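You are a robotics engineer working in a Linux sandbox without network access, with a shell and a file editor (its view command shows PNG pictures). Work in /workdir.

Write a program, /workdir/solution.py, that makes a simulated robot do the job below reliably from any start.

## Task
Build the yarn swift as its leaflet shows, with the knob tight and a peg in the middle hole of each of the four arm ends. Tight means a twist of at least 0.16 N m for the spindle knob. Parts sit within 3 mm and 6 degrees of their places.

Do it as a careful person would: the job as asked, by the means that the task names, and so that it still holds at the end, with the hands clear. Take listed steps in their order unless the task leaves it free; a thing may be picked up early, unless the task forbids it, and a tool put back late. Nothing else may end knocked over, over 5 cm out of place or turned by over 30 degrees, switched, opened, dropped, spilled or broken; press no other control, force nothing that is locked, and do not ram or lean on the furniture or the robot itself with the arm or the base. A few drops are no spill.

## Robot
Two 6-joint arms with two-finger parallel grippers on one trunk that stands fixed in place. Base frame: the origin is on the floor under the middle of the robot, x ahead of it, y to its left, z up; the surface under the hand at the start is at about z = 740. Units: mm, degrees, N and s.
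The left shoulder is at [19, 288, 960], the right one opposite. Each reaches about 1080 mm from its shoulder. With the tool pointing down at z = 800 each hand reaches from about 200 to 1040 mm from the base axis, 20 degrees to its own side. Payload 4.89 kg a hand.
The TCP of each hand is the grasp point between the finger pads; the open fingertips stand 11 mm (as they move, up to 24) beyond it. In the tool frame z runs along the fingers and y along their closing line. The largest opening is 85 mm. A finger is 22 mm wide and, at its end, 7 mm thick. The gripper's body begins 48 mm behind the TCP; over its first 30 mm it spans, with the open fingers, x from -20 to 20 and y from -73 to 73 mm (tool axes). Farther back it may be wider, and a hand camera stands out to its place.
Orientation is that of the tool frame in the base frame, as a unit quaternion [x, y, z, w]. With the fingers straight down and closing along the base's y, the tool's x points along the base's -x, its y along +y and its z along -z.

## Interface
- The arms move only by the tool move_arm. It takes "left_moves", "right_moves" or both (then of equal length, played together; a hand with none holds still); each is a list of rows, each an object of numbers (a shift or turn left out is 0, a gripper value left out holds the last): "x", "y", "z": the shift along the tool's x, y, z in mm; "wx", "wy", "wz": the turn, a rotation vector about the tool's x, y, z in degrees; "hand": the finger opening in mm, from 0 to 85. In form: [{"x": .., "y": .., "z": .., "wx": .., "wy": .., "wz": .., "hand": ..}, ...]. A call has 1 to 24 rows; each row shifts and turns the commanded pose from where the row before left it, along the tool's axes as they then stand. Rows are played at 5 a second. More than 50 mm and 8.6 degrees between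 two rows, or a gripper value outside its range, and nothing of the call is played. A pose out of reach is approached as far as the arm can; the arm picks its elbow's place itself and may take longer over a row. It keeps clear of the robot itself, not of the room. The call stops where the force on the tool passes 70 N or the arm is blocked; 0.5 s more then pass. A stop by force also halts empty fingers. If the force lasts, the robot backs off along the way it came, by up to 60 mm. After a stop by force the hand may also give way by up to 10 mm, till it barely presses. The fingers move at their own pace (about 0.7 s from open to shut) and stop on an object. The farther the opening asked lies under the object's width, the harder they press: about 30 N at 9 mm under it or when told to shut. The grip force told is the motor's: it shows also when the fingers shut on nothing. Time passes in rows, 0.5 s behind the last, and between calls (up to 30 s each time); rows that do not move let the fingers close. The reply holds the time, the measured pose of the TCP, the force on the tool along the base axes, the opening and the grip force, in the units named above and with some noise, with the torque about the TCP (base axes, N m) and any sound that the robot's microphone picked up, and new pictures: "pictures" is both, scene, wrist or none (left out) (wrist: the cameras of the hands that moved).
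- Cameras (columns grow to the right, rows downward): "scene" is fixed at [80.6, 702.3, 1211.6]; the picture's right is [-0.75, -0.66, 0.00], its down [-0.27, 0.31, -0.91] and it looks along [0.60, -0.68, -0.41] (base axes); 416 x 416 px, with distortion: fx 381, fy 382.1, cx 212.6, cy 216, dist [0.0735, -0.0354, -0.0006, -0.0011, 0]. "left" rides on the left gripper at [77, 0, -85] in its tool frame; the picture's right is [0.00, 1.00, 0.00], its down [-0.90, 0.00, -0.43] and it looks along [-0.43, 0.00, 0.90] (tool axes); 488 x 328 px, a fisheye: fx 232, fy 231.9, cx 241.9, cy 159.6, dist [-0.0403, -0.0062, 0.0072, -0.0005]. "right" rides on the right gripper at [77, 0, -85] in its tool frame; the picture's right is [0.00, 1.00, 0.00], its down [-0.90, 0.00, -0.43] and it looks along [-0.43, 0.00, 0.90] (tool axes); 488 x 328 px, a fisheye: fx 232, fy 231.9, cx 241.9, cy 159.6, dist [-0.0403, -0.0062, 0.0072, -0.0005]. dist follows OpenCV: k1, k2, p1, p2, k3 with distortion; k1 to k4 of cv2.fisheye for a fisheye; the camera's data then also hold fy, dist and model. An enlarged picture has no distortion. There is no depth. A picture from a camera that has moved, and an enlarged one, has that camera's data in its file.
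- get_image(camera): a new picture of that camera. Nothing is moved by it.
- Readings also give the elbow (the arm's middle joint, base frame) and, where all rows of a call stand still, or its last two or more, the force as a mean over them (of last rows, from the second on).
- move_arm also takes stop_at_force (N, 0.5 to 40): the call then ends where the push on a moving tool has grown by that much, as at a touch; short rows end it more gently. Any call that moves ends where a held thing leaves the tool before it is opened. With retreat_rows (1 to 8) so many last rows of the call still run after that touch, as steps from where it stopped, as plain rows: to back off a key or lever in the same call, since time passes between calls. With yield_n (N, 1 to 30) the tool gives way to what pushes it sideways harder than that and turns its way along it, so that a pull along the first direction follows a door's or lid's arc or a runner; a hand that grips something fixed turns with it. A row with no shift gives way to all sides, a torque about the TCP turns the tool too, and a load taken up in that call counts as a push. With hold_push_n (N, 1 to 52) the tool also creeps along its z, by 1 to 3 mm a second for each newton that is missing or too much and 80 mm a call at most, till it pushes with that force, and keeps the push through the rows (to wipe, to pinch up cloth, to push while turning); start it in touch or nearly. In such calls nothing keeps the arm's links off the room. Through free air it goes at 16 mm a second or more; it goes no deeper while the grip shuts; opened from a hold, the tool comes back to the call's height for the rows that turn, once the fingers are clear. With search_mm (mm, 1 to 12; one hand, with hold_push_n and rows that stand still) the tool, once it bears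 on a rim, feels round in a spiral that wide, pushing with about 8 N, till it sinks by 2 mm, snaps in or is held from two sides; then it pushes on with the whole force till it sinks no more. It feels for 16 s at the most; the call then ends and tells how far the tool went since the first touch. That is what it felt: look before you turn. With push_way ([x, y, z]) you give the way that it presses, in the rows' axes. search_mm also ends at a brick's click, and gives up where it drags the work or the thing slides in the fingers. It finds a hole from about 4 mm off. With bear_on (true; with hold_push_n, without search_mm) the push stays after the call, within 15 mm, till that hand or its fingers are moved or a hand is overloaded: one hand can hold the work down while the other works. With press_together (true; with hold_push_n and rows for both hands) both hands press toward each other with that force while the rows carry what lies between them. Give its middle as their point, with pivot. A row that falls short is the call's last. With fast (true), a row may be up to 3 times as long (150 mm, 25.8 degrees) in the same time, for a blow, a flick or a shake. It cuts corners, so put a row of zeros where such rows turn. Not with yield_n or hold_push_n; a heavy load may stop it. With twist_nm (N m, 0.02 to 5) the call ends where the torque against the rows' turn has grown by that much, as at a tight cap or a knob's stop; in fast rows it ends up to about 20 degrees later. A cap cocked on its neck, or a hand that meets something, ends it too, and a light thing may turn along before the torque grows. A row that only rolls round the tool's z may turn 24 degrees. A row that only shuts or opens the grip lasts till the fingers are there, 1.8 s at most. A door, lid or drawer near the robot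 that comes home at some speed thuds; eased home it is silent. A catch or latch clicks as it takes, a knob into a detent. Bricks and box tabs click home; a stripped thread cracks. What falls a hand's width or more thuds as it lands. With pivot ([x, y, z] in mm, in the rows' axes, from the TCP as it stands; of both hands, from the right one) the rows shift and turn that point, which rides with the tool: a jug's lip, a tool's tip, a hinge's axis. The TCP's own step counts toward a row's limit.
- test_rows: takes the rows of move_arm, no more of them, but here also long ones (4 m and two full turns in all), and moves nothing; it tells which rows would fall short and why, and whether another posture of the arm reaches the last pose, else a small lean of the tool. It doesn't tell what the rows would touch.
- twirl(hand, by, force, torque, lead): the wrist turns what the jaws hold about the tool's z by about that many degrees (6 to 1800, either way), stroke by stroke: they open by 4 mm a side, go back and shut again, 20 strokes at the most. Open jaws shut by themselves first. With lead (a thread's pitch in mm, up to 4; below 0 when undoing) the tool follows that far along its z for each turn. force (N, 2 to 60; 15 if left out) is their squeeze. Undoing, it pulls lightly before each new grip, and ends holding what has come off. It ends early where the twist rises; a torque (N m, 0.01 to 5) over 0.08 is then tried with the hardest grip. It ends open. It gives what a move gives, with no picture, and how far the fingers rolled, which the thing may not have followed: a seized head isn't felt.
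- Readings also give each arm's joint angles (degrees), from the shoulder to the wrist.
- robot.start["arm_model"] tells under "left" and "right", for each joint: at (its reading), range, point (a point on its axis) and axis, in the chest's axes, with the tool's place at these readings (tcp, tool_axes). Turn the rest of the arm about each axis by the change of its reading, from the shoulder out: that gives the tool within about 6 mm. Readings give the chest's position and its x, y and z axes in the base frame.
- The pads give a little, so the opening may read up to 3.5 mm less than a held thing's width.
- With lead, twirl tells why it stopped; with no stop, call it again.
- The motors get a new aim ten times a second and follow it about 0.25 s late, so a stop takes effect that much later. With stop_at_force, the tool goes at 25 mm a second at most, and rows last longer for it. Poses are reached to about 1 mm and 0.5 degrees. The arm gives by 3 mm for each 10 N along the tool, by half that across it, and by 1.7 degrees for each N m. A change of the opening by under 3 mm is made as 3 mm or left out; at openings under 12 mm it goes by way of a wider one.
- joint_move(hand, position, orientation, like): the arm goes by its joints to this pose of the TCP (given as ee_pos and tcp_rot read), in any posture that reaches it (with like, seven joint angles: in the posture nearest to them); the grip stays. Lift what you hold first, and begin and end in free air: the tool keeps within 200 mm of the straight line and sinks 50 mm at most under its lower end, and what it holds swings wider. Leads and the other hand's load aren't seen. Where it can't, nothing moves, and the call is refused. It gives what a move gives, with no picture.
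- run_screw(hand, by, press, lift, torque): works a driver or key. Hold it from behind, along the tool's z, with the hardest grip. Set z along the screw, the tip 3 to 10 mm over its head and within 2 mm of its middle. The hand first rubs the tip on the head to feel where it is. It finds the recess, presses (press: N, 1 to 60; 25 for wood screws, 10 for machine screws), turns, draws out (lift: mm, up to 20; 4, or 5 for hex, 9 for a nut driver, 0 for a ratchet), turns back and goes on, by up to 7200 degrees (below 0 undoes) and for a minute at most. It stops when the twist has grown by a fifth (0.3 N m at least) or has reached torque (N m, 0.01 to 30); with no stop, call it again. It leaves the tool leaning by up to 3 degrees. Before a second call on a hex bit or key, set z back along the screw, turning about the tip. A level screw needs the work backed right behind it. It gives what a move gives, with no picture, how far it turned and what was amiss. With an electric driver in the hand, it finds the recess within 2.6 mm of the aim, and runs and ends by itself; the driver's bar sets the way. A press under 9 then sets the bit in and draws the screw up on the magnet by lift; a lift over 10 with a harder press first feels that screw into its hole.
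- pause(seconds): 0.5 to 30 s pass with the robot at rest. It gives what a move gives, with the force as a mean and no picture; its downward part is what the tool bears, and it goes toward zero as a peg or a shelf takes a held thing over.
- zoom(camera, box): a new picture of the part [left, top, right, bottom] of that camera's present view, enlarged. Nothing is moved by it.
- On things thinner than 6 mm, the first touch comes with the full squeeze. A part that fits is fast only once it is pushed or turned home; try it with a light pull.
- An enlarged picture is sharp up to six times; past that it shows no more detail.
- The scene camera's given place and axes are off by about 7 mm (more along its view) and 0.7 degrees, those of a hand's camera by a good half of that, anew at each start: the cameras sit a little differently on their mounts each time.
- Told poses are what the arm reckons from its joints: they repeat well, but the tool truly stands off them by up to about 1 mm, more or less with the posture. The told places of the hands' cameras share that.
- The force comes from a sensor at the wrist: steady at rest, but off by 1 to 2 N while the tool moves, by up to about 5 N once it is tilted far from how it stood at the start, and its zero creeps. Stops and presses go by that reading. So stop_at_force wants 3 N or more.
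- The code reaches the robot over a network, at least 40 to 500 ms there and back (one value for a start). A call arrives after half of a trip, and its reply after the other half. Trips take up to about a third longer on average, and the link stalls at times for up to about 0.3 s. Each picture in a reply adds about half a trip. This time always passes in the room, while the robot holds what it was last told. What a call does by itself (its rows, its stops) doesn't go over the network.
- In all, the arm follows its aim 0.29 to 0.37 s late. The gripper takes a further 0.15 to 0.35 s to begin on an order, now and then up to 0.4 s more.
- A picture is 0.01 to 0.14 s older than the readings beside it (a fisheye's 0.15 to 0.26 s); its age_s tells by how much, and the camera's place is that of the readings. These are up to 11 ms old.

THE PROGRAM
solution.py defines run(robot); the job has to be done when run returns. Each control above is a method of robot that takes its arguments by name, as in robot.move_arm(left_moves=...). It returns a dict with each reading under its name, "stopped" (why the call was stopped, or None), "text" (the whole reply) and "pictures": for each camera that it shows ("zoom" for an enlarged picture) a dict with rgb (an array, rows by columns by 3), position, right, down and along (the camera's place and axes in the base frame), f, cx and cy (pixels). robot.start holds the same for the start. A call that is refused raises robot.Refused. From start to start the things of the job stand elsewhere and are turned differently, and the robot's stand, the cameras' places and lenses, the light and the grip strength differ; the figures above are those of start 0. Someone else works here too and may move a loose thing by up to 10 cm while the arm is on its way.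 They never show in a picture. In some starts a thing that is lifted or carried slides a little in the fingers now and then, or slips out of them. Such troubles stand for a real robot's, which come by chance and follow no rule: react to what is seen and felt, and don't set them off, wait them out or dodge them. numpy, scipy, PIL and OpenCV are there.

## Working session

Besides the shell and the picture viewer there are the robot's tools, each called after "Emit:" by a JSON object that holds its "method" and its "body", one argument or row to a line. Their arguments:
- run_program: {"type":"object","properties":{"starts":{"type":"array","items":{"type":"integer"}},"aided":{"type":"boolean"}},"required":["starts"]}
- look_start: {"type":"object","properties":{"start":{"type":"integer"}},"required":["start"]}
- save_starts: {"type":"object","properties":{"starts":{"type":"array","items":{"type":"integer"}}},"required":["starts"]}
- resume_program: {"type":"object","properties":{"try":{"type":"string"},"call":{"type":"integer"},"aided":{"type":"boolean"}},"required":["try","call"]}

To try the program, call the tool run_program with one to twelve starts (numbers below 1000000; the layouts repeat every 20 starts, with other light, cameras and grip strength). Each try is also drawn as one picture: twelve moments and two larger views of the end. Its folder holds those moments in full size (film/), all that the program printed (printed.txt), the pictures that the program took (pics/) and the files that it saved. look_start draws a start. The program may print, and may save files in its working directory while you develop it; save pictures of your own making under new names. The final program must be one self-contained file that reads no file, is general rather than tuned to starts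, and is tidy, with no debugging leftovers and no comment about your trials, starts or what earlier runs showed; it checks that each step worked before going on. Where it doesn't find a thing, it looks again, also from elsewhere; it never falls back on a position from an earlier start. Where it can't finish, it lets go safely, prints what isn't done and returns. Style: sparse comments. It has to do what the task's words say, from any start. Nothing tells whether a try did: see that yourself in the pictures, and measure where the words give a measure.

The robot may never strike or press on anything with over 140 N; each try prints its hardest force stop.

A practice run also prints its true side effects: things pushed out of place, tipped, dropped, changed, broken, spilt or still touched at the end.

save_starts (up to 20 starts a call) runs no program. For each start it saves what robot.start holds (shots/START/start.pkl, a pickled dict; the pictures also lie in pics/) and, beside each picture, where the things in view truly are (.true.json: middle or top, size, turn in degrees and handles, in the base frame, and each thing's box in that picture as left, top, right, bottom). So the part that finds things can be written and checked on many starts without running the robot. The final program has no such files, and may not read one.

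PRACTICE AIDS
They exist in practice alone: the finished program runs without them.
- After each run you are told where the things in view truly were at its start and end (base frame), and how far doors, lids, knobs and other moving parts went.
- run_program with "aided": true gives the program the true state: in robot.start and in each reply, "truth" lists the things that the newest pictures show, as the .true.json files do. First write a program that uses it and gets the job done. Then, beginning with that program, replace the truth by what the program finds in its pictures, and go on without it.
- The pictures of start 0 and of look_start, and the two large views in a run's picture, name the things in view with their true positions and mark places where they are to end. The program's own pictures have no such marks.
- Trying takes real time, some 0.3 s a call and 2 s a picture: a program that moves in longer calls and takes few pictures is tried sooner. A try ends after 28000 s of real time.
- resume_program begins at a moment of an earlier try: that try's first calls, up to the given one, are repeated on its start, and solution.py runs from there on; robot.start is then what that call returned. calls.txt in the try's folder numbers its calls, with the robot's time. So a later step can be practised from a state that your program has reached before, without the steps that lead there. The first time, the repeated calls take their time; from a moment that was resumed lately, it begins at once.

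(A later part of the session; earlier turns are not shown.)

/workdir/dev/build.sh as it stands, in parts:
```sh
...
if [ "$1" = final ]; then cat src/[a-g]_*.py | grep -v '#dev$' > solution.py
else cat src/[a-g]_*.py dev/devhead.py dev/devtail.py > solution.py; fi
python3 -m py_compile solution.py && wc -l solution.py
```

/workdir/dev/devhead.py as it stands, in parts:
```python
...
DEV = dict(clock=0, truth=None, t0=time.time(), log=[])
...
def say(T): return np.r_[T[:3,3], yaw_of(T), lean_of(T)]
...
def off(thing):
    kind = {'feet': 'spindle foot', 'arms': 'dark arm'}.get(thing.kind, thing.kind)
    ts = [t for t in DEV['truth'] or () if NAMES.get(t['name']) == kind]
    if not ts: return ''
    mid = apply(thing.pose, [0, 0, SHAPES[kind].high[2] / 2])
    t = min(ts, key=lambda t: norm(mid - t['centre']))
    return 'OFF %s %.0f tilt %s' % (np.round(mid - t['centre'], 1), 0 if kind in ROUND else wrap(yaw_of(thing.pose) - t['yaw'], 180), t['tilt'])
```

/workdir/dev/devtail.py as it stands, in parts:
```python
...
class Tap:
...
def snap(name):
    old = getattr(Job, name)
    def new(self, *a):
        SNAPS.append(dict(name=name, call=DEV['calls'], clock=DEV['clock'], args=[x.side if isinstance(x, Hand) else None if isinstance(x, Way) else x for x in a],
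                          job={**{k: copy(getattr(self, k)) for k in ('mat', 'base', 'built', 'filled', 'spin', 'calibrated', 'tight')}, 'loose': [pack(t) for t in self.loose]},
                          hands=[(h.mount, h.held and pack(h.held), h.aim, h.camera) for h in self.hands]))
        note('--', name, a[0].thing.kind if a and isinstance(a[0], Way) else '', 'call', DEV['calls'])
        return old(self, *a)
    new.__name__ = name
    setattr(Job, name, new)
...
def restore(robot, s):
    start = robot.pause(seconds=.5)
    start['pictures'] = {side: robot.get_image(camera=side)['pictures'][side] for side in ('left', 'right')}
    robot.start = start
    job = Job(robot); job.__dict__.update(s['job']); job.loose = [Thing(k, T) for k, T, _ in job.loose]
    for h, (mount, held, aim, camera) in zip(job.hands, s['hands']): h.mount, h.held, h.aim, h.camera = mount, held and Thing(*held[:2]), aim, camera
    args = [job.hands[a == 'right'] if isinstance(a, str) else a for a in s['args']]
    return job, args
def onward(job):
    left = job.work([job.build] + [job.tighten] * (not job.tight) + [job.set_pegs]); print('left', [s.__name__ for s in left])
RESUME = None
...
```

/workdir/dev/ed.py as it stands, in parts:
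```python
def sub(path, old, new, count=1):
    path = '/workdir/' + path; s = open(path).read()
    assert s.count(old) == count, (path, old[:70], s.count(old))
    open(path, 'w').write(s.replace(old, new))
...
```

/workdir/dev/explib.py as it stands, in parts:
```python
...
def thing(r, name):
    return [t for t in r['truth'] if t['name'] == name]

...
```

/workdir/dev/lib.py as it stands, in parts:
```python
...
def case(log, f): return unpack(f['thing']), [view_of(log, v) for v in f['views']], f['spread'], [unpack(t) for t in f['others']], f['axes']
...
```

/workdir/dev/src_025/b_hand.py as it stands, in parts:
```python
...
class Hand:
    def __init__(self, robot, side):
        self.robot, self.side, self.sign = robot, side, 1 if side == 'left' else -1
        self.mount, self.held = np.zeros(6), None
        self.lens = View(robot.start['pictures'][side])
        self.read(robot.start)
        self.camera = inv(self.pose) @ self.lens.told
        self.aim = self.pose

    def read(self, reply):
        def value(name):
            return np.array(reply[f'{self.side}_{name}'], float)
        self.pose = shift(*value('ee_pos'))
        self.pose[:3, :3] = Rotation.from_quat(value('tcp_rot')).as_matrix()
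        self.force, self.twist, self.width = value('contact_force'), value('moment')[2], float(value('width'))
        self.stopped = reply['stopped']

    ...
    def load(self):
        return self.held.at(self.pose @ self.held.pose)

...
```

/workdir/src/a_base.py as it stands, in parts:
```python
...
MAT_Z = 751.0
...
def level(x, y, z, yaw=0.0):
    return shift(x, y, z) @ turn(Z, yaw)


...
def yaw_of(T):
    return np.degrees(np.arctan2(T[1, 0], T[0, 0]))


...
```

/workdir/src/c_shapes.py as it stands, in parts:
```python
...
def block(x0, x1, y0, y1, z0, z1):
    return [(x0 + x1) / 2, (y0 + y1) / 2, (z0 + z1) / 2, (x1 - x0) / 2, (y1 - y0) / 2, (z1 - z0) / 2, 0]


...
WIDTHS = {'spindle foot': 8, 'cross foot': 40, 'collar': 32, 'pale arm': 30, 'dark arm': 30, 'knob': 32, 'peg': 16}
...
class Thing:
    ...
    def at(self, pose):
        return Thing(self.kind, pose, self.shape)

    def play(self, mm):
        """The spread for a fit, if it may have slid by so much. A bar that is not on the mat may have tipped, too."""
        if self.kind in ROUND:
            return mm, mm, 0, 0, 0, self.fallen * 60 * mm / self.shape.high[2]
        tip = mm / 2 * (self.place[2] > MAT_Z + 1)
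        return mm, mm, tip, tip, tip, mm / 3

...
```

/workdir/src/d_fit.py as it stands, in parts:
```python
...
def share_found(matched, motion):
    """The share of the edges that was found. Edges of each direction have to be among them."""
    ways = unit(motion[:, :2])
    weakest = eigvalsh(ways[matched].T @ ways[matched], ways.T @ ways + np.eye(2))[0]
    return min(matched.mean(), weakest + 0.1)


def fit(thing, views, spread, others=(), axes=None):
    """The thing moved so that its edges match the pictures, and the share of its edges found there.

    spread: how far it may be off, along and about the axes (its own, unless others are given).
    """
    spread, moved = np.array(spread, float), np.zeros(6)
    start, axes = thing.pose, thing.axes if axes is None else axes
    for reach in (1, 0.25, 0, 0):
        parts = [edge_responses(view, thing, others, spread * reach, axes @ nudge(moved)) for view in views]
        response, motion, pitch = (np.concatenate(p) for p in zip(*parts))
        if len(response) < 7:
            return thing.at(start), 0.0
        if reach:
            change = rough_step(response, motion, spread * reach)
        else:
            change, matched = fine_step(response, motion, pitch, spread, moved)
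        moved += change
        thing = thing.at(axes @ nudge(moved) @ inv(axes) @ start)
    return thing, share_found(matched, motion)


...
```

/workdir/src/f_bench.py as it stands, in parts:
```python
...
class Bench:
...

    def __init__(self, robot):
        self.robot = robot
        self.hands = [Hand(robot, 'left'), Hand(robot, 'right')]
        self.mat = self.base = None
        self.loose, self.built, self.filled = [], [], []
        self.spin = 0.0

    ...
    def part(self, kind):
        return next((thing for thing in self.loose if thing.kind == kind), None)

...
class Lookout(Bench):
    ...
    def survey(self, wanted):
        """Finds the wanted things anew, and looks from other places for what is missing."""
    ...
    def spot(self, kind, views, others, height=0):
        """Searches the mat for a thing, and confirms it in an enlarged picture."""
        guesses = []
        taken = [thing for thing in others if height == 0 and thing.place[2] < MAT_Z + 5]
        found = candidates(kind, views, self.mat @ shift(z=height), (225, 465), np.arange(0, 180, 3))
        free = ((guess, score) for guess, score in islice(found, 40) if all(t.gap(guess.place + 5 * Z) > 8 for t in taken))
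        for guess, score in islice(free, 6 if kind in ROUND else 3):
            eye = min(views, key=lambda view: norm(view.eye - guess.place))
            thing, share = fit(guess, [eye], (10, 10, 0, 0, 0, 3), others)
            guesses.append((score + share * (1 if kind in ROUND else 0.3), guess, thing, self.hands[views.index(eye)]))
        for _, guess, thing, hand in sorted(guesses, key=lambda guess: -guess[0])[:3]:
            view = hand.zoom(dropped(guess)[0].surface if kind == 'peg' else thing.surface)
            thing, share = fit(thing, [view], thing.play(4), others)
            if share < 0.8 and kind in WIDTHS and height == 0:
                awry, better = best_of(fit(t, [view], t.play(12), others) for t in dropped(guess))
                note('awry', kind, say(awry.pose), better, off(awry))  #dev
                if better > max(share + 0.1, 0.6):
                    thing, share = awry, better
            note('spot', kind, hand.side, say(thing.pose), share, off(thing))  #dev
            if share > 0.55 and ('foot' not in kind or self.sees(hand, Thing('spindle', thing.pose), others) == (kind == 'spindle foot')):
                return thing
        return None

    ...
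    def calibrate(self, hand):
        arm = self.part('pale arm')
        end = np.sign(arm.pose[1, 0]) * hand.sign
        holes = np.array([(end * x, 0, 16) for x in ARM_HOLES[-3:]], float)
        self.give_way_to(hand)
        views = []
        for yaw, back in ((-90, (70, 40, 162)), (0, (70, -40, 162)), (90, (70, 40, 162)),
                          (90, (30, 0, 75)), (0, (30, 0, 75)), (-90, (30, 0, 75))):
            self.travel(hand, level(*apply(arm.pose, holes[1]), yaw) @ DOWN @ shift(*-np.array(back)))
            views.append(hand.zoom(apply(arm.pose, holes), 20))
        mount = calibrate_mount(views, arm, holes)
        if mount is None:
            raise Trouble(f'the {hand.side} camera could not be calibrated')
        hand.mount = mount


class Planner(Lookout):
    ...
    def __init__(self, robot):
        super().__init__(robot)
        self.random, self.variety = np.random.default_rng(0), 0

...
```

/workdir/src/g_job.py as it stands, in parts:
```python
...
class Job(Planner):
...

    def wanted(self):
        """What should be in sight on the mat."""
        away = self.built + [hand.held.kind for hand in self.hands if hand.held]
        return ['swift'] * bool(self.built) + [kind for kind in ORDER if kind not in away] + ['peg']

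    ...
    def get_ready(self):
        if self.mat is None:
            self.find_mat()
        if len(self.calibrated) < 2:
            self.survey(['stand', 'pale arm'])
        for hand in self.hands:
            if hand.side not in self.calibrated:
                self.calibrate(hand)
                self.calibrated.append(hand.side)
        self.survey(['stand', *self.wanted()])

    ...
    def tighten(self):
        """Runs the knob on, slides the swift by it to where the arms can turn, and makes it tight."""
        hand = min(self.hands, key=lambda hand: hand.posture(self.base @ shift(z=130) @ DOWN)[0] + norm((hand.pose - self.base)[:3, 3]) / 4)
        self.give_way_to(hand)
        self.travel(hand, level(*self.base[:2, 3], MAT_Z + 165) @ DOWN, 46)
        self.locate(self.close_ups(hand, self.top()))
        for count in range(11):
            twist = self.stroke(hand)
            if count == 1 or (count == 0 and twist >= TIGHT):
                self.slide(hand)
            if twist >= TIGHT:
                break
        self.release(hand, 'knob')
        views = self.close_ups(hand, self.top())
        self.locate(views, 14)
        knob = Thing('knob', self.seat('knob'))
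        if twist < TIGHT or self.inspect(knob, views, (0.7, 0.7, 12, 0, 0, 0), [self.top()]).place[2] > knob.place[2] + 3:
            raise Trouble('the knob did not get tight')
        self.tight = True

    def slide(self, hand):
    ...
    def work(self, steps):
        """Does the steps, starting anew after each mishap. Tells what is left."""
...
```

Emit:
{"method": "run_program", "body": {
  "starts": [0,1,8,13],
  "aided": true
}}

```text
start 0: the program ran to its end; ended at 201 s after 247 calls; force stops 0; side effects: none; picture: runs/026_start0/film.png
truly, at the start (base frame, mm): spindle foot middle [786.0, 3.0, 790.0], turned 80.0 degrees; cross foot middle [677.0, 273.0, 760.0], turned 92.0 degrees; bearing collar middle [597.0, 314.0, 766.0], turned 39.0 degrees; pale swift arm middle [526.0, 248.0, 759.0], turned -89.0 degrees; dark swift arm middle [595.0, -135.0, 759.0], turned -89.0 degrees; swift peg middle [691.0, -213.0, 810.0], turned -89.0 degrees; swift peg middle [692.0, -273.0, 810.0], turned -89.0 degrees; swift peg middle [751.0, -212.0, 810.0], turned -89.0 degrees; swift peg middle [752.0, -272.0, 810.0], turned -89.0 degrees; spindle knob middle [667.0, -95.0, 764.0], turned -16.0 degrees; swift board middle [665.0, 61.0, 753.0], turned -89.0 degrees
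truly, at the end (base frame, mm): spindle foot middle [786.0, 3.0, 790.0], turned 80.0 degrees; cross foot middle [677.0, 273.0, 760.0], turned 92.0 degrees; bearing collar middle [597.0, 314.0, 766.0], turned 39.0 degrees; pale swift arm middle [526.0, 248.0, 759.0], turned -89.0 degrees; dark swift arm middle [595.0, -135.0, 759.0], turned -89.0 degrees; swift peg middle [691.0, -213.0, 810.0], turned -89.0 degrees; swift peg middle [692.0, -273.0, 810.0], turned -89.0 degrees; swift peg middle [751.0, -212.0, 810.0], turned -89.0 degrees; swift peg middle [752.0, -272.0, 810.0], turned -89.0 degrees; spindle knob middle [667.0, -95.0, 764.0], turned -16.0 degrees
Mishap: not found: spindle foot
Mishap: not found: spindle foot
Mishap: not found: spindle foot
Mishap: not found: spindle foot
Mishap: not found: spindle foot
Not done: get_ready, build, tighten, set_pegs
clock 201 real 233

start 1: the program ran to its end; ended at 210 s after 249 calls; force stops 0; side effects: none; picture: runs/026_start1/film.png
truly, at the start (base frame, mm): spindle foot middle [887.0, -127.0, 790.0], turned 89.0 degrees; cross foot middle [851.0, 212.0, 760.0], turned -86.0 degrees; bearing collar middle [732.0, 284.0, 766.0], turned -125.0 degrees; pale swift arm middle [625.0, 200.0, 759.0], turned -90.0 degrees; dark swift arm middle [683.0, -185.0, 759.0], turned -90.0 degrees; swift peg middle [777.0, -266.0, 810.0], turned -90.0 degrees; swift peg middle [776.0, -326.0, 810.0], turned -90.0 degrees; swift peg middle [837.0, -266.0, 810.0], turned -90.0 degrees; swift peg middle [836.0, -326.0, 810.0], turned -90.0 degrees; spindle knob middle [748.0, -137.0, 764.0], turned 74.0 degrees; swift board middle [759.0, 9.0, 753.0], turned -90.0 degrees
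truly, at the end (base frame, mm): spindle foot middle [887.0, -127.0, 790.0], turned 89.0 degrees; cross foot middle [851.0, 212.0, 760.0], turned -86.0 degrees; bearing collar middle [732.0, 284.0, 766.0], turned -125.0 degrees; pale swift arm middle [625.0, 200.0, 759.0], turned -90.0 degrees; dark swift arm middle [683.0, -185.0, 759.0], turned -90.0 degrees; swift peg middle [777.0, -266.0, 810.0], turned -90.0 degrees; swift peg middle [776.0, -326.0, 810.0], turned -90.0 degrees; swift peg middle [837.0, -266.0, 810.0], turned -90.0 degrees; swift peg middle [836.0, -326.0, 810.0], turned -90.0 degrees; spindle knob middle [748.0, -137.0, 764.0], turned 74.0 degrees
Mishap: not found: spindle foot
Mishap: not found: spindle foot
Mishap: not found: spindle foot
Mishap: not found: spindle foot
Mishap: not found: spindle foot
Not done: get_ready, build, tighten, set_pegs
clock 210 real 236

start 8: the program ran to its end; ended at 188 s after 234 calls; force stops 0; side effects: none; picture: runs/026_start8/film.png
truly, at the start (base frame, mm): spindle foot middle [826.0, 63.0, 790.0], turned 122.0 degrees; cross foot middle [822.0, 410.0, 760.0], turned -56.0 degrees; bearing collar middle [686.0, 377.0, 766.0], turned -31.0 degrees; pale swift arm middle [619.0, 295.0, 759.0], turned -89.0 degrees; dark swift arm middle [689.0, -88.0, 759.0], turned -89.0 degrees; swift peg middle [784.0, -166.0, 810.0], turned -89.0 degrees; swift peg middle [786.0, -226.0, 810.0], turned -89.0 degrees; swift peg middle [844.0, -165.0, 810.0], turned -89.0 degrees; swift peg middle [846.0, -225.0, 810.0], turned -89.0 degrees; spindle knob middle [768.0, -91.0, 764.0], turned -89.0 degrees; swift board middle [758.0, 108.0, 753.0], turned -89.0 degrees
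truly, at the end (base frame, mm): spindle foot middle [826.0, 63.0, 790.0], turned 122.0 degrees; cross foot middle [822.0, 410.0, 760.0], turned -56.0 degrees; bearing collar middle [686.0, 377.0, 766.0], turned -31.0 degrees; pale swift arm middle [619.0, 295.0, 759.0], turned -89.0 degrees; dark swift arm middle [689.0, -88.0, 759.0], turned -89.0 degrees; swift peg middle [784.0, -166.0, 810.0], turned -89.0 degrees; swift peg middle [786.0, -226.0, 810.0], turned -89.0 degrees; swift peg middle [844.0, -165.0, 810.0], turned -89.0 degrees; swift peg middle [846.0, -225.0, 810.0], turned -89.0 degrees; spindle knob middle [768.0, -91.0, 764.0], turned -89.0 degrees
Mishap: not found: spindle foot
Mishap: not found: spindle foot
Mishap: not found: spindle foot
Mishap: not found: spindle foot
Mishap: not found: spindle foot
Not done: get_ready, build, tighten, set_pegs
clock 188 real 219

start 13: the program ran to its end; ended at 457 s after 518 calls; force stops 0; side effects: none; picture: runs/026_start13/film.png
truly, at the start (base frame, mm): spindle foot middle [716.0, 84.0, 790.0], turned -98.0 degrees; cross foot middle [642.0, 215.0, 760.0], turned -91.0 degrees; bearing collar middle [585.0, 277.0, 766.0], turned -85.0 degrees; pale swift arm middle [470.0, 154.0, 759.0], turned -91.0 degrees; dark swift arm middle [523.0, -232.0, 759.0], turned -91.0 degrees; swift peg middle [616.0, -314.0, 810.0], turned -91.0 degrees; swift peg middle [615.0, -374.0, 810.0], turned -91.0 degrees; swift peg middle [676.0, -315.0, 810.0], turned -91.0 degrees; swift peg middle [675.0, -375.0, 810.0], turned -91.0 degrees; spindle knob middle [587.0, -218.0, 764.0], turned 13.0 degrees; swift board middle [602.0, -39.0, 753.0], turned -91.0 degrees; swift leaflet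 middle [916.0, 130.0, 873.0], turned -89.0 degrees; yellow baby jumper middle [922.0, -309.0, 769.0], its own corners (two of the hem, then the upper outer ends) [[881.0, -238.0, 746.0], [988.0, -420.0, 749.0], [973.0, -280.0, 748.0], [965.0, -281.0, 745.0]], the middle of its top edge [959.0, -252.0, 759.0], 21% lying open; finishing basket middle [925.0, -325.0, 780.0], turned -90.0 degrees
truly, at the end (base frame, mm): spindle foot middle [716.0, 84.0, 790.0], turned -98.0 degrees; cross foot middle [642.0, 215.0, 760.0], turned -91.0 degrees; bearing collar middle [585.0, 277.0, 766.0], turned -85.0 degrees; pale swift arm middle [470.0, 154.0, 759.0], turned -91.0 degrees; dark swift arm middle [523.0, -232.0, 759.0], turned -91.0 degrees; swift peg middle [616.0, -314.0, 810.0], turned -91.0 degrees; swift peg middle [615.0, -374.0, 810.0], turned -91.0 degrees; swift peg middle [676.0, -315.0, 810.0], turned -91.0 degrees; swift peg middle [675.0, -375.0, 810.0], turned -91.0 degrees; spindle knob middle [587.0, -218.0, 764.0], turned 13.0 degrees
Mishap: the left camera could not be calibrated
Mishap: the left camera could not be calibrated
Mishap: the left camera could not be calibrated
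Mishap: the left camera could not be calibrated
Mishap: the right camera could not be calibrated
Mishap: not found: spindle foot
Mishap: not found: spindle foot, peg
Mishap: not found: spindle foot, peg
Mishap: not found: spindle foot, peg
Mishap: not found: spindle foot, peg
Mishap: not found: spindle foot, peg
Not done: get_ready, build, tighten, set_pegs
clock 457 real 506
```

```bash
cd /workdir && head -24 runs/026_start13/notes.txt | cut -c1-150; grep -m3 "mount" runs/025_start13/notes.txt;  grep -m6 "sees\|awry" runs/026_start0/notes.txt
```

```text
   0 mat (array([602., -38., 751.,   0.,   0.]), np.float32(0.5966788))
   4 spot stand right [ 645.61 -339.94  751.     -1.      0.  ] 0.86 
   4 awry pale arm [475.34 151.13 758.59  89.27   4.69] 0.70 OFF [ 5.4 -2.2  7.6] 0 tilt 0
   4 spot pale arm left [475.34 151.13 758.59  89.27   4.69] 0.70 OFF [ 5.4 -2.2  7.6] 0 tilt 0
  29 mount [ 2.37  0.07 -2.29  0.43 -0.08  0.26  2.52  5.54 -0.73] 18 0.41
  29 TROUBLE the left camera could not be calibrated
  29 -- recover  call 19
  39 spot stand right [ 645.63 -339.82  751.     -1.      0.  ] 0.83 
  39 awry pale arm [475.2  153.95 757.    88.68   4.  ] 0.74 OFF [ 5.5 -0.5  6. ] -0 tilt 0
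  39 spot pale arm left [475.2  153.95 757.    88.68   4.  ] 0.74 OFF [ 5.5 -0.5  6. ] -0 tilt 0
  64 TROUBLE the left camera could not be calibrated
  64 -- recover  call 40
  74 spot stand right [ 645.86 -340.17  751.     -0.99    0.  ] 0.83 
  74 awry pale arm [474.93 150.8  758.31  89.08   4.55] 0.73 OFF [ 5.1 -2.6  7.3] 0 tilt 0
  74 spot pale arm left [474.93 150.8  758.31  89.08   4.55] 0.73 OFF [ 5.1 -2.6  7.3] 0 tilt 0
  98 mount [ 2.52  0.62 -2.38  0.56 -0.08  0.18  3.04  5.08 -0.44] 18 0.41
  98 TROUBLE the left camera could not be calibrated
  98 -- recover  call 61
 109 spot stand right [ 645.68 -339.77  751.     -0.98    0.  ] 0.81 
 109 awry pale arm [475.02 154.39 757.13  88.61   3.67] 0.69 OFF [ 5.2 -0.1  6.1] -0 tilt 0
 109 spot pale arm left [475.02 154.39 757.13  88.61   3.67] 0.69 OFF [ 5.2 -0.1  6.1] -0 tilt 0
 133 TROUBLE the left camera could not be calibrated
 133 -- recover  call 82
 143 spot stand right [ 645.75 -339.71  751.     -1.      0.  ] 0.86 
  28 mount [ 2.34  1.98 -6.31  0.45 -0.05  0.19  1.41  4.38 -0.17] 18 0.09
  53 mount [-3.28 -1.27 -2.53 -0.2  -0.01  0.04  1.67  4.68  0.03] 18 0.12
   4 awry pale arm [529.52 247.83 754.23  91.69   0.07] 0.98 OFF [ 3.5 -0.2  3.2] 1 tilt 0
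  60 awry spindle foot [787.28   2.58 754.81  80.52   0.26] 0.69 OFF [ 1.1 -0.3  3.8] 1 tilt 0
  60 sees spindle 0.10
  60 awry spindle foot [677.4  273.68 758.05  92.13   1.63] 0.37 OFF [-109.1  269.7    7. ] 12 tilt 0
  60 awry spindle foot [ 761.36 -144.74  758.03   79.11    2.98] 0.31 OFF [ -24.7 -145.7    7. ] -1 tilt 0
  60 awry cross foot [677.43 273.59 757.71  92.14   1.46] 0.77 OFF [0.4 0.4 6.7] 0 tilt 0
```

```bash
cd /workdir && python3 - <<'EOF'
exec(open('/workdir/dev/ed.py').read())
sub('src/d_fit.py', '''    """The share of the edges that was found. Edges of each direction have to be among them."""''', '''    """The share of a bar's edges that was found. Edges across it have to be among them."""''')
sub('src/d_fit.py', "    return thing, share_found(matched, motion)", "    return thing, share_found(matched, motion) if thing.shape.high[0] > 40 else matched.mean()")
sub('src/c_shapes.py', '''    def play(self, mm):''', '''    def play(self, mm, height=0):''')
sub('src/c_shapes.py', "            return mm, mm, 0, 0, 0, self.fallen", "            return mm, mm, height, 0, 0, self.fallen")
sub('src/c_shapes.py', "        return mm, mm, tip, tip, tip, mm / 3", "        return mm, mm, height + tip, tip, tip, mm / 3")
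sub('src/f_bench.py', "fit(thing, [view], thing.play(4), others)\n            if share < 0.8 and kind in WIDTHS and height == 0:", "fit(thing, [view], thing.play(4, 0 if hand.calibrated else 9), others)\n            if share < 0.8 and kind in WIDTHS and hand.calibrated and height == 0:")
sub('src/f_bench.py', "        arm = self.part('pale arm')\n", "        arm = self.part('pale arm')\n        arm = arm.at(level(*arm.place[:2], MAT_Z, yaw_of(arm.pose)))\n")
sub('src/f_bench.py', "        hand.mount = mount\n", "        hand.mount, hand.calibrated = mount, True\n")
sub('src/b_hand.py', "self.mount, self.held = np.zeros(6), None", "self.mount, self.calibrated, self.held = np.zeros(6), False, None")
block('src/g_job.py', "    def __init__(self, robot):", "    def wanted(self):", "")
block('src/g_job.py', "        if len(self.calibrated) < 2:", "        self.survey(['stand', *self.wanted()])", '''        if raw := [hand for hand in self.hands if not hand.calibrated]:
            self.survey(['stand', 'pale arm'])
        for hand in raw:
            self.calibrate(hand)
''')
sub('src/g_job.py', "        self.tight = True\n", "")
sub('dev/devtail.py', "'spin', 'calibrated', 'tight')", "'spin')")
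sub('dev/devtail.py', "h.mount, h.held, h.aim, h.camera = mount,", "h.calibrated = True; h.mount, h.held, h.aim, h.camera = mount,")
sub('dev/devtail.py', '''def onward(job):
    left = job.work([job.build] + [job.tighten] * (not job.tight) + [job.set_pegs])''', '''def onward(job, tight=False):
    left = job.work([job.build] + [job.tighten] * (not tight) + [job.set_pegs])''')
sub('dev/devtail.py', "    new.__name__ = name", "    new.__name__ = name")
EOF
sh dev/build.sh; python3 dev/undef.py
cat > /tmp/refit.py <<'EOF'
exec(open('/workdir/dev/lib.py').read())
for run in sys.argv[1:]:
    log = load(run)
    for f in log['fits']:
        t, vs, sp, o, ax = case(log, f)
        if f['clock'] < 8 and vs[0].rgb.shape[0] == 488 and t.place[2] < 752:
            DEV['truth'] = f['truth']
            a = fit(t, vs, t.play(4, 9), o); print(run, t.kind, '%.2f' % f['share'], '->', '%.2f' % a[1], say(a[0].pose), off(a[0]))
EOF
timeout 300 python3 /tmp/refit.py 026_start0 026_start1 026_start8 026_start13
```

```text
1513 solution.py
undefined {'STATE'}
attrs {'__dict__'}
unused {None, '_', '__getattr__', 'sys', 'X', 'onward'}
026_start0 stand 0.71 -> 0.83 [ 727.59 -242.61  754.82    1.57    0.  ] 
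026_start0 pale arm 0.72 -> 0.98 [529.52 247.85 753.99  91.68   0.  ] OFF [ 3.5 -0.2  3. ] 1 tilt 0
026_start1 stand 0.71 -> 0.95 [ 804.98 -292.7   757.84    0.01    0.  ] 
026_start1 pale arm 0.97 -> 0.98 [623.86 195.68 749.4   89.55   0.  ] OFF [-1.1 -4.3 -1.6] -0 tilt 0
026_start8 stand 0.60 -> 0.83 [ 817.45 -196.36  744.71    0.68    0.  ] 
026_start8 pale arm 0.99 -> 0.99 [615.8  292.98 749.88  91.25   0.  ] OFF [-3.2 -2.  -1.1] 0 tilt 0
026_start13 stand 0.86 -> 0.93 [ 646.39 -340.23  748.24   -1.01    0.  ] 
026_start13 pale arm 0.45 -> 0.99 [474.57 151.96 744.23  88.93   0.  ] OFF [ 4.6 -2.  -6.8] -0 tilt 0
```

Emit:
{"method": "run_program", "body": {
  "starts": [0,1,8,13],
  "aided": true
}}

```text
start 0: the program ran to its end; ended at 805 s after 547 calls; force stops 0; side effects: none; picture: runs/027_start0/film.png
truly, at the start (base frame, mm): spindle foot middle [786.0, 3.0, 790.0], turned 80.0 degrees; cross foot middle [677.0, 273.0, 760.0], turned 92.0 degrees; bearing collar middle [597.0, 314.0, 766.0], turned 39.0 degrees; pale swift arm middle [526.0, 248.0, 759.0], turned -89.0 degrees; dark swift arm middle [595.0, -135.0, 759.0], turned -89.0 degrees; swift peg middle [691.0, -213.0, 810.0], turned -89.0 degrees; swift peg middle [692.0, -273.0, 810.0], turned -89.0 degrees; swift peg middle [751.0, -212.0, 810.0], turned -89.0 degrees; swift peg middle [752.0, -272.0, 810.0], turned -89.0 degrees; spindle knob middle [667.0, -95.0, 764.0], turned -16.0 degrees; swift board middle [665.0, 61.0, 753.0], turned -89.0 degrees
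truly, at the end (base frame, mm): spindle foot middle [649.0, 57.0, 790.0], turned 50.0 degrees; cross foot middle [649.0, 57.0, 760.0], turned 140.0 degrees; bearing collar middle [649.0, 57.0, 784.0], turned 12.0 degrees; pale swift arm middle [649.0, 57.0, 807.0], turned 50.0 degrees; dark swift arm middle [649.0, 57.0, 807.0], turned 140.0 degrees; swift peg middle [741.0, 169.0, 859.0], turned 96.0 degrees; swift peg middle [538.0, 149.0, 858.0], turned 97.0 degrees; swift peg middle [557.0, -55.0, 859.0], turned -68.0 degrees; swift peg middle [760.0, -36.0, 858.0], turned 96.0 degrees; spindle knob middle [649.0, 57.0, 830.0], turned 13.0 degrees
Mishap: the dark arm slipped out of the fingers
Mishap: the knob is not where it should be
The swift is built.
clock 805 real 1382

start 1: the program ran to its end; ended at 703 s after 477 calls; force stops 0; side effects: none; picture: runs/027_start1/film.png
truly, at the start (base frame, mm): spindle foot middle [887.0, -127.0, 790.0], turned 89.0 degrees; cross foot middle [851.0, 212.0, 760.0], turned -86.0 degrees; bearing collar middle [732.0, 284.0, 766.0], turned -125.0 degrees; pale swift arm middle [625.0, 200.0, 759.0], turned -90.0 degrees; dark swift arm middle [683.0, -185.0, 759.0], turned -90.0 degrees; swift peg middle [777.0, -266.0, 810.0], turned -90.0 degrees; swift peg middle [776.0, -326.0, 810.0], turned -90.0 degrees; swift peg middle [837.0, -266.0, 810.0], turned -90.0 degrees; swift peg middle [836.0, -326.0, 810.0], turned -90.0 degrees; spindle knob middle [748.0, -137.0, 764.0], turned 74.0 degrees; swift board middle [759.0, 9.0, 753.0], turned -90.0 degrees
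truly, at the end (base frame, mm): spindle foot middle [728.0, 52.0, 790.0], turned 125.0 degrees; cross foot middle [728.0, 52.0, 760.0], turned -145.0 degrees; bearing collar middle [728.0, 52.0, 784.0], turned -154.0 degrees; pale swift arm middle [728.0, 52.0, 807.0], turned 125.0 degrees; dark swift arm middle [728.0, 52.0, 807.0], turned -144.0 degrees; swift peg middle [846.0, 136.0, 858.0], turned 81.0 degrees; swift peg middle [644.0, 169.0, 859.0], turned 81.0 degrees; swift peg middle [609.0, -33.0, 858.0], turned -69.0 degrees; swift peg middle [811.0, -66.0, 859.0], turned 170.0 degrees; spindle knob middle [728.0, 52.0, 830.0], turned 110.0 degrees
The swift is built.
clock 702 real 1226

start 8: the program ran to its end; ended at 688 s after 467 calls; force stops 0; side effects: none; picture: runs/027_start8/film.png
truly, at the start (base frame, mm): spindle foot middle [826.0, 63.0, 790.0], turned 122.0 degrees; cross foot middle [822.0, 410.0, 760.0], turned -56.0 degrees; bearing collar middle [686.0, 377.0, 766.0], turned -31.0 degrees; pale swift arm middle [619.0, 295.0, 759.0], turned -89.0 degrees; dark swift arm middle [689.0, -88.0, 759.0], turned -89.0 degrees; swift peg middle [784.0, -166.0, 810.0], turned -89.0 degrees; swift peg middle [786.0, -226.0, 810.0], turned -89.0 degrees; swift peg middle [844.0, -165.0, 810.0], turned -89.0 degrees; swift peg middle [846.0, -225.0, 810.0], turned -89.0 degrees; spindle knob middle [768.0, -91.0, 764.0], turned -89.0 degrees; swift board middle [758.0, 108.0, 753.0], turned -89.0 degrees
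truly, at the end (base frame, mm): spindle foot middle [732.0, 63.0, 790.0], turned 136.0 degrees; cross foot middle [731.0, 63.0, 760.0], turned 46.0 degrees; bearing collar middle [732.0, 63.0, 784.0], turned -68.0 degrees; pale swift arm middle [732.0, 63.0, 807.0], turned 136.0 degrees; dark swift arm middle [732.0, 63.0, 807.0], turned -134.0 degrees; swift peg middle [832.0, 168.0, 858.0], turned 91.0 degrees; swift peg middle [836.0, -37.0, 859.0], turned 76.0 degrees; swift peg middle [632.0, -41.0, 858.0], turned -73.0 degrees; swift peg middle [628.0, 162.0, 859.0], turned 91.0 degrees; spindle knob middle [732.0, 63.0, 830.0], turned -49.0 degrees
The swift is built.
clock 688 real 1282

start 13: the program ran to its end; ended at 726 s after 499 calls; force stops 1, the hardest at 70 N; side effects: none; picture: runs/027_start13/film.png
truly, at the start (base frame, mm): spindle foot middle [716.0, 84.0, 790.0], turned -98.0 degrees; cross foot middle [642.0, 215.0, 760.0], turned -91.0 degrees; bearing collar middle [585.0, 277.0, 766.0], turned -85.0 degrees; pale swift arm middle [470.0, 154.0, 759.0], turned -91.0 degrees; dark swift arm middle [523.0, -232.0, 759.0], turned -91.0 degrees; swift peg middle [616.0, -314.0, 810.0], turned -91.0 degrees; swift peg middle [615.0, -374.0, 810.0], turned -91.0 degrees; swift peg middle [676.0, -315.0, 810.0], turned -91.0 degrees; swift peg middle [675.0, -375.0, 810.0], turned -91.0 degrees; spindle knob middle [587.0, -218.0, 764.0], turned 13.0 degrees; swift board middle [602.0, -39.0, 753.0], turned -91.0 degrees; swift leaflet middle [916.0, 130.0, 873.0], turned -89.0 degrees; yellow baby jumper middle [922.0, -309.0, 769.0], its own corners (two of the hem, then the upper outer ends) [[881.0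, -238.0, 746.0], [988.0, -420.0, 749.0], [973.0, -280.0, 748.0], [965.0, -281.0, 745.0]], the middle of its top edge [959.0, -252.0, 759.0], 21% lying open; finishing basket middle [925.0, -325.0, 780.0], turned -90.0 degrees
truly, at the end (base frame, mm): spindle foot middle [586.0, -19.0, 790.0], turned -60.0 degrees; cross foot middle [586.0, -19.0, 760.0], turned 31.0 degrees; bearing collar middle [586.0, -19.0, 784.0], turned -113.0 degrees; pale swift arm middle [586.0, -18.0, 807.0], turned -57.0 degrees; dark swift arm middle [586.0, -19.0, 807.0], turned -147.0 degrees; swift peg middle [465.0, -98.0, 858.0], turned -57.0 degrees; swift peg middle [708.0, 62.0, 859.0], turned -12.0 degrees; swift peg middle [506.0, 104.0, 859.0], turned 4.0 degrees; swift peg middle [666.0, -141.0, 859.0], turned -101.0 degrees; spindle knob middle [586.0, -19.0, 830.0], turned 39.0 degrees
Mishap: the right hand was stopped: stopped in row 1 (right hand): the force on the tool passed its limit at 70 N (the readings are from after the stop); the commanded pose is now the measured one
The swift is built.
clock 726 real 1249
```

```bash
cd /workdir && cp -r src dev/src_027 && grep -n -B14 -A22 "TROUBLE" runs/027_start13/notes.txt | cut -c1-170
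```

```text
64- 219 see pale arm [ 0.5  -0.02  0.   -0.08  0.  ] 0.89 OFF [1.  0.4 0. ] -1 tilt 0
65- 223 gripped pale arm left 30.00 [0.2 0.1 0.8]
66- 225 -- stack  call 147
67- 229 see feet [-0.78 -0.2  -0.17 -0.05  0.  ] 0.89 OFF [ 0.1  0.5 -0.2] -1 tilt 0
68- 229 load pale arm [ 0.37 -0.65  0.09  0.19  1.45] 0.89 OFF [ 0.2  1.  -0.1] -1 tilt 0
69- 232 arrive [-0.96  0.37  0.39] [-0.22 -0.1   0.18]
70- 232 -- lower  call 157
71- 237 lower pale arm 0.12 [ 0.2 -0.3  0.4] True
72- 237 dragged [ 0.56 -0.2 ]
73- 240 on spindle pale arm [-0.3  -0.21  0.13 -0.3   0.26] 0.91 OFF [0.3 0.4 0.1] 0 tilt 0
74- 240 -- pick dark arm call 162
75- 249 see dark arm [ 0.22  0.77 -0.    0.43  0.  ] 0.97 OFF [ 0.2  1.  -0. ] 0 tilt 0
76- 253 see dark arm [ 0.05  0.19 -0.    0.    0.  ] 0.92 OFF [-0.  1. -0.] 0 tilt 0
77- 257    TEXT stopped in row 1 (right hand): the force on the tool passed its limit at 70 N (the readings are from after the stop); the commanded pose is now the measur
78: 257 TROUBLE the right hand was stopped: stopped in row 1 (right hand): the force on the tool passed its limit at 70 N (the readings are from after the stop); the comm
79- 257 -- recover  call 172
80- 268 spot pale arm left [599.12 -20.01 799.05 124.15   0.15] 0.91 OFF [-0.9  0.   0. ] 0 tilt 0
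81- 268 feet [597.49 -21.31 751.    34.47   0.  ] 0.69 OFF [-1.5 -1.3 -0. ] 89 tilt 0
82- 268 on spindle dark arm [1.1  0.22 8.19 0.65 0.64] 0.21 OFF [161.8 257.8  56.2] -55 tilt 0
83- 268 spot dark arm right [ 438.35 -276.74  751.     89.67    0.  ] 0.90 OFF [ 0.3  0.3 -0. ] -0 tilt 0
84- 268 spot knob right [ 589.33 -216.73  751.     -1.      0.  ] 0.88 OFF [0.3 1.3 0. ] 0 tilt 0
85- 268 sees peg 0.84
86- 268 sees peg 0.91
87- 268 sees peg 0.96
88- 268 sees peg 0.94
89- 268 -- pick dark arm call 188
90- 280 see dark arm [ 0.47  0.26 -0.   -0.04  0.  ] 0.97 OFF [ 0.1  0.7 -0. ] -0 tilt 0
91- 283 see dark arm [-0.51  0.11 -0.   -0.03  0.  ] 0.96 OFF [-0.   0.2 -0. ] -0 tilt 0
92- 288 gripped dark arm right 30.00 [ 0.  -0.2  0.4]
93- 289 -- stack  call 199
94- 294 see pale arm [-0.11  0.43 -0.44  0.4   0.04] 0.89 OFF [ 0.4  0.3 -0.4] 1 tilt 0
95- 294 see feet [-0.09  0.03  0.05  0.49  0.  ] 0.74 OFF [0.4 0.4 0.1] -0 tilt 0
96- 294 load dark arm [ 0.05  0.21 -0.53  0.01  0.23] 0.94 OFF [-0.4  0.5  0.1] 0 tilt 0
97- 297 arrive [-0.34  0.03 -0.39] [ 0.19  0.13 -0.2 ]
98- 298 -- lower  call 209
99- 302 lower dark arm 7.89 [-0.2 -0.2 -1.2] True
100- 315    TEXT stopped in row 2 (right hand): it sank and bears again, or is held from two sides; the commanded pose is now the measured one
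```

```bash
cd /workdir && grep -n -B4 -A12 "TROUBLE the knob" runs/027_start0/notes.txt | cut -c1-170; grep -h "peg touch\|peg push\|sees peg" runs/027_start{0,1}/notes.txt | tail -26 | cut -c1-150; grep -h "dragged\|on spindle" runs/027_*/notes.txt | cut -c1-120
```

```text
120- 354 on spindle dark arm [ 1.07  0.26 -1.67 -0.84  0.16] 0.93 OFF [ 1.1 -0.9 -1.7] -0 tilt 0
121- 354 -- pick knob call 228
122- 361 see knob [ 0.01  1.02 -0.   -0.    0.  ] 0.92 OFF [ 1.1  0.2 -0. ] 0 tilt 0
123- 364 see knob [-2.14 -1.05 -0.   -0.    0.  ] 0.08 OFF [-48.6  25.6  -0. ] 0 tilt 0
124: 364 TROUBLE the knob is not where it should be
125- 364 -- recover  call 233
126- 372 spot arms right [684.92  54.28 798.05 135.59   0.5 ] 0.85 OFF [ 0.9 -1.7 -0.9] -0 tilt 0
127- 372 feet [684.81  53.95 751.    47.31   0.  ] 0.86 OFF [ 0.8 -2.   0. ] 0 tilt 0
128- 372 on spindle knob [-0.14  1.04  4.26  0.    0.26] 0.35 OFF [-29.2 175.7  70.3] 0 tilt 0
129- 372 spot knob right [ 716.04 -123.16  751.      1.      0.  ] 0.92 OFF [ 1.  -1.2  0. ] 0 tilt 0
130- 372 sees peg 0.70
131- 372 sees peg 0.87
132- 372 sees peg 0.91
133- 372 sees peg 0.90
134- 372 -- pick knob call 247
135- 381 see knob [ 0.14  1.82 -0.    0.    0.  ] 1.00 OFF [ 0.7  0.6 -0. ] 0 tilt 0
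136- 384 see knob [-0.37  0.1  -0.    0.    0.  ] 0.77 OFF [ 0.3  0.6 -0. ] 0 tilt 0
 683 peg touch [ -0.01  -0.18 -13.54] 13.61 [ 0.8 -0.5  1.4] True
 690 peg push 14 13.92 [ -1.96   1.15 -27.71] [ 0.8 -1.6  5.3] True
 696 sees peg 0.92
 721 peg touch [ -0.43   2.01 -21.2 ] 14.68 [ 0.  -0.1  1.4] True
 728 peg push 14 14.17 [ -2.63   0.47 -34.62] [-0.1  0.1  5.7] True
 734 sees peg 0.93
 790 peg touch [  1.08  -0.64 -13.63] 14.25 [ 0.2 -0.6  2.2] True
 796 peg push 14 13.93 [ -0.45   1.26 -27.64] [-0.1 -0.7  6.6] True
 802 sees peg 0.75
  70 sees peg 0.88
  70 sees peg 0.91
  70 sees peg 0.96
  70 sees peg 0.93
 532 peg touch [  0.26  -0.42 -16.56] 16.43 [0.2 0.6 0.1] True
 539 peg push 14 15.13 [ -1.13  -0.02 -28.66] [-0.5 -0.8  4. ] True
 545 sees peg 1.00
 569 peg touch [  0.1    0.39 -12.71] 13.16 [-0.2 -0.4  1.2] True
 576 peg push 14 13.62 [ -1.44   1.88 -26.34] [ 0.1 -0.2  3.3] True
 582 sees peg 0.95
 609 peg touch [  0.62   0.   -13.45] 13.55 [0.1 0.4 1.4] True
 616 peg push 14 14.29 [ -1.34  -0.39 -27.63] [-0.6  0.2  4.1] True
 622 sees peg 0.95
 680 peg touch [  0.27  -0.43 -17.4 ] 14.61 [ 0.1 -0.5  1.5] True
 686 peg push 14 11.66 [ -1.29  -0.27 -27.4 ] [-0.6 -1.1  2.8] True
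 690 peg push 22 21.80 [ -3.    -0.47 -38.95] [-1.2 -1.2  6.9] True
 697 sees peg 0.98
 203 dragged [-0.32 -0.44]
 206 on spindle cross foot [-0.98  0.34 -0.25  0.55  0.23] 0.94 OFF [ 0.2 -0.3 -0.2] -0 tilt 0
 256 dragged [-5.97  1.75]
 260 on spindle collar [ 0.15 -0.47  0.44  0.    1.05] 1.00 OFF [ 0.8 -0.3  0.4] 0 tilt 0
 296 dragged [-0.31 -0.48]
 300 on spindle pale arm [ 0.41 -0.26  0.42 -0.58  0.15] 0.93 OFF [0.4 0.4 0.4] -1 tilt 0
 351 dragged [-2.31  2.03]
 354 on spindle dark arm [ 1.07  0.26 -1.67 -0.84  0.16] 0.93 OFF [ 1.1 -0.9 -1.7] -0 tilt 0
 372 on spindle knob [-0.14  1.04  4.26  0.    0.26] 0.35 OFF [-29.2 175.7  70.3] 0 tilt 0
 405 dragged [ 0.05 -0.17]
 408 on spindle knob [-0.32  0.59  5.    0.    0.33] 1.00 OFF [ 1.3  1.1 -1. ] 0 tilt 0
 136 dragged [0.5  0.03]
 139 on spindle cross foot [-0.27  0.1  -1.06 -0.13  0.27] 1.00 OFF [-0.8  0.2 -1.1] 0 tilt 0
 186 dragged [-4.8   2.58]
 189 on spindle collar [ 0.3  -0.03  0.05 -0.    0.94] 0.98 OFF [-1.5 -0.   0.1] 0 tilt 0
 219 dragged [ 0.61 -0.2 ]
 222 on spindle pale arm [-1.4  -0.39  0.11  0.06  0.32] 0.93 OFF [-1.7  0.8  0.1] 0 tilt 0
 253 dragged [ 0.62 -0.03]
 256 on spindle dark arm [-0.12 -0.07 -0.84  0.35  0.22] 0.93 OFF [-0.3  0.  -0.8] 0 tilt 0
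 283 dragged [-0.72 -0.  ]
 287 on spindle knob [-0.14  1.15  4.23 -0.    0.48] 1.00 OFF [-0.7  0.5 -1.8] 0 tilt 0
 170 dragged [-2.01 -0.56]
 174 on spindle cross foot [-0.52  0.11 -0.01  0.13  0.39] 0.98 OFF [ 0.7  0.4 -0. ] -1 tilt 0
 209 dragged [ 0.28 -0.52]
 212 on spindle collar [-0.46 -0.02  1.01 -0.    0.99] 0.95 OFF [0.2 0.4 1. ] 0 tilt 0
 237 dragged [ 0.56 -0.2 ]
 240 on spindle pale arm [-0.3  -0.21  0.13 -0.3   0.26] 0.91 OFF [0.3 0.4 0.1] 0 tilt 0
 268 on spindle dark arm [1.1  0.22 8.19 0.65 0.64] 0.21 OFF [161.8 257.8  56.2] -55 tilt 0
 316 dragged [-0.2  -1.01]
 319 on spindle dark arm [ 0.92  0.02 -1.07  1.64  0.09] 0.95 OFF [ 0.9  0.9 -1.1] 0 tilt 0
 341 dragged [-0.02 -0.14]
 344 on spindle knob [-0.29 -0.05  4.77 -0.    0.31] 0.88 OFF [ 0.1  0.6 -1.2] 0 tilt 0
 134 dragged [-1.3  -0.55]
 137 on spindle cross foot [-0.69  0.06 -0.58 -0.94  0.26] 1.00 OFF [-0.7 -0.4 -0.6] -1 tilt 0
 169 dragged [ 0.22 -0.18]
 172 on spindle collar [-0.48 -0.11 -0.03 -0.    0.97] 0.93 OFF [ 0.2 -0.  -0. ] 0 tilt 0
 214 dragged [-1.78  0.13]
 217 on spindle pale arm [-0.79 -0.53  0.03  2.04  0.05] 0.91 OFF [-0.2  0.6  0. ] 0 tilt 0
 264 dragged [-2.41  2.12]
 266 on spindle dark arm [ 0.8  -0.86 -1.51 -3.38  0.27] 0.92 OFF [ 0.9  0.6 -1.5] -0 tilt 0
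 307 dragged [-3.19 -2.57]
 310 on spindle knob [ 0.04  0.56  4.78 -0.    0.41] 0.88 OFF [-0.4  0.  -1.2] 0 tilt 0
```

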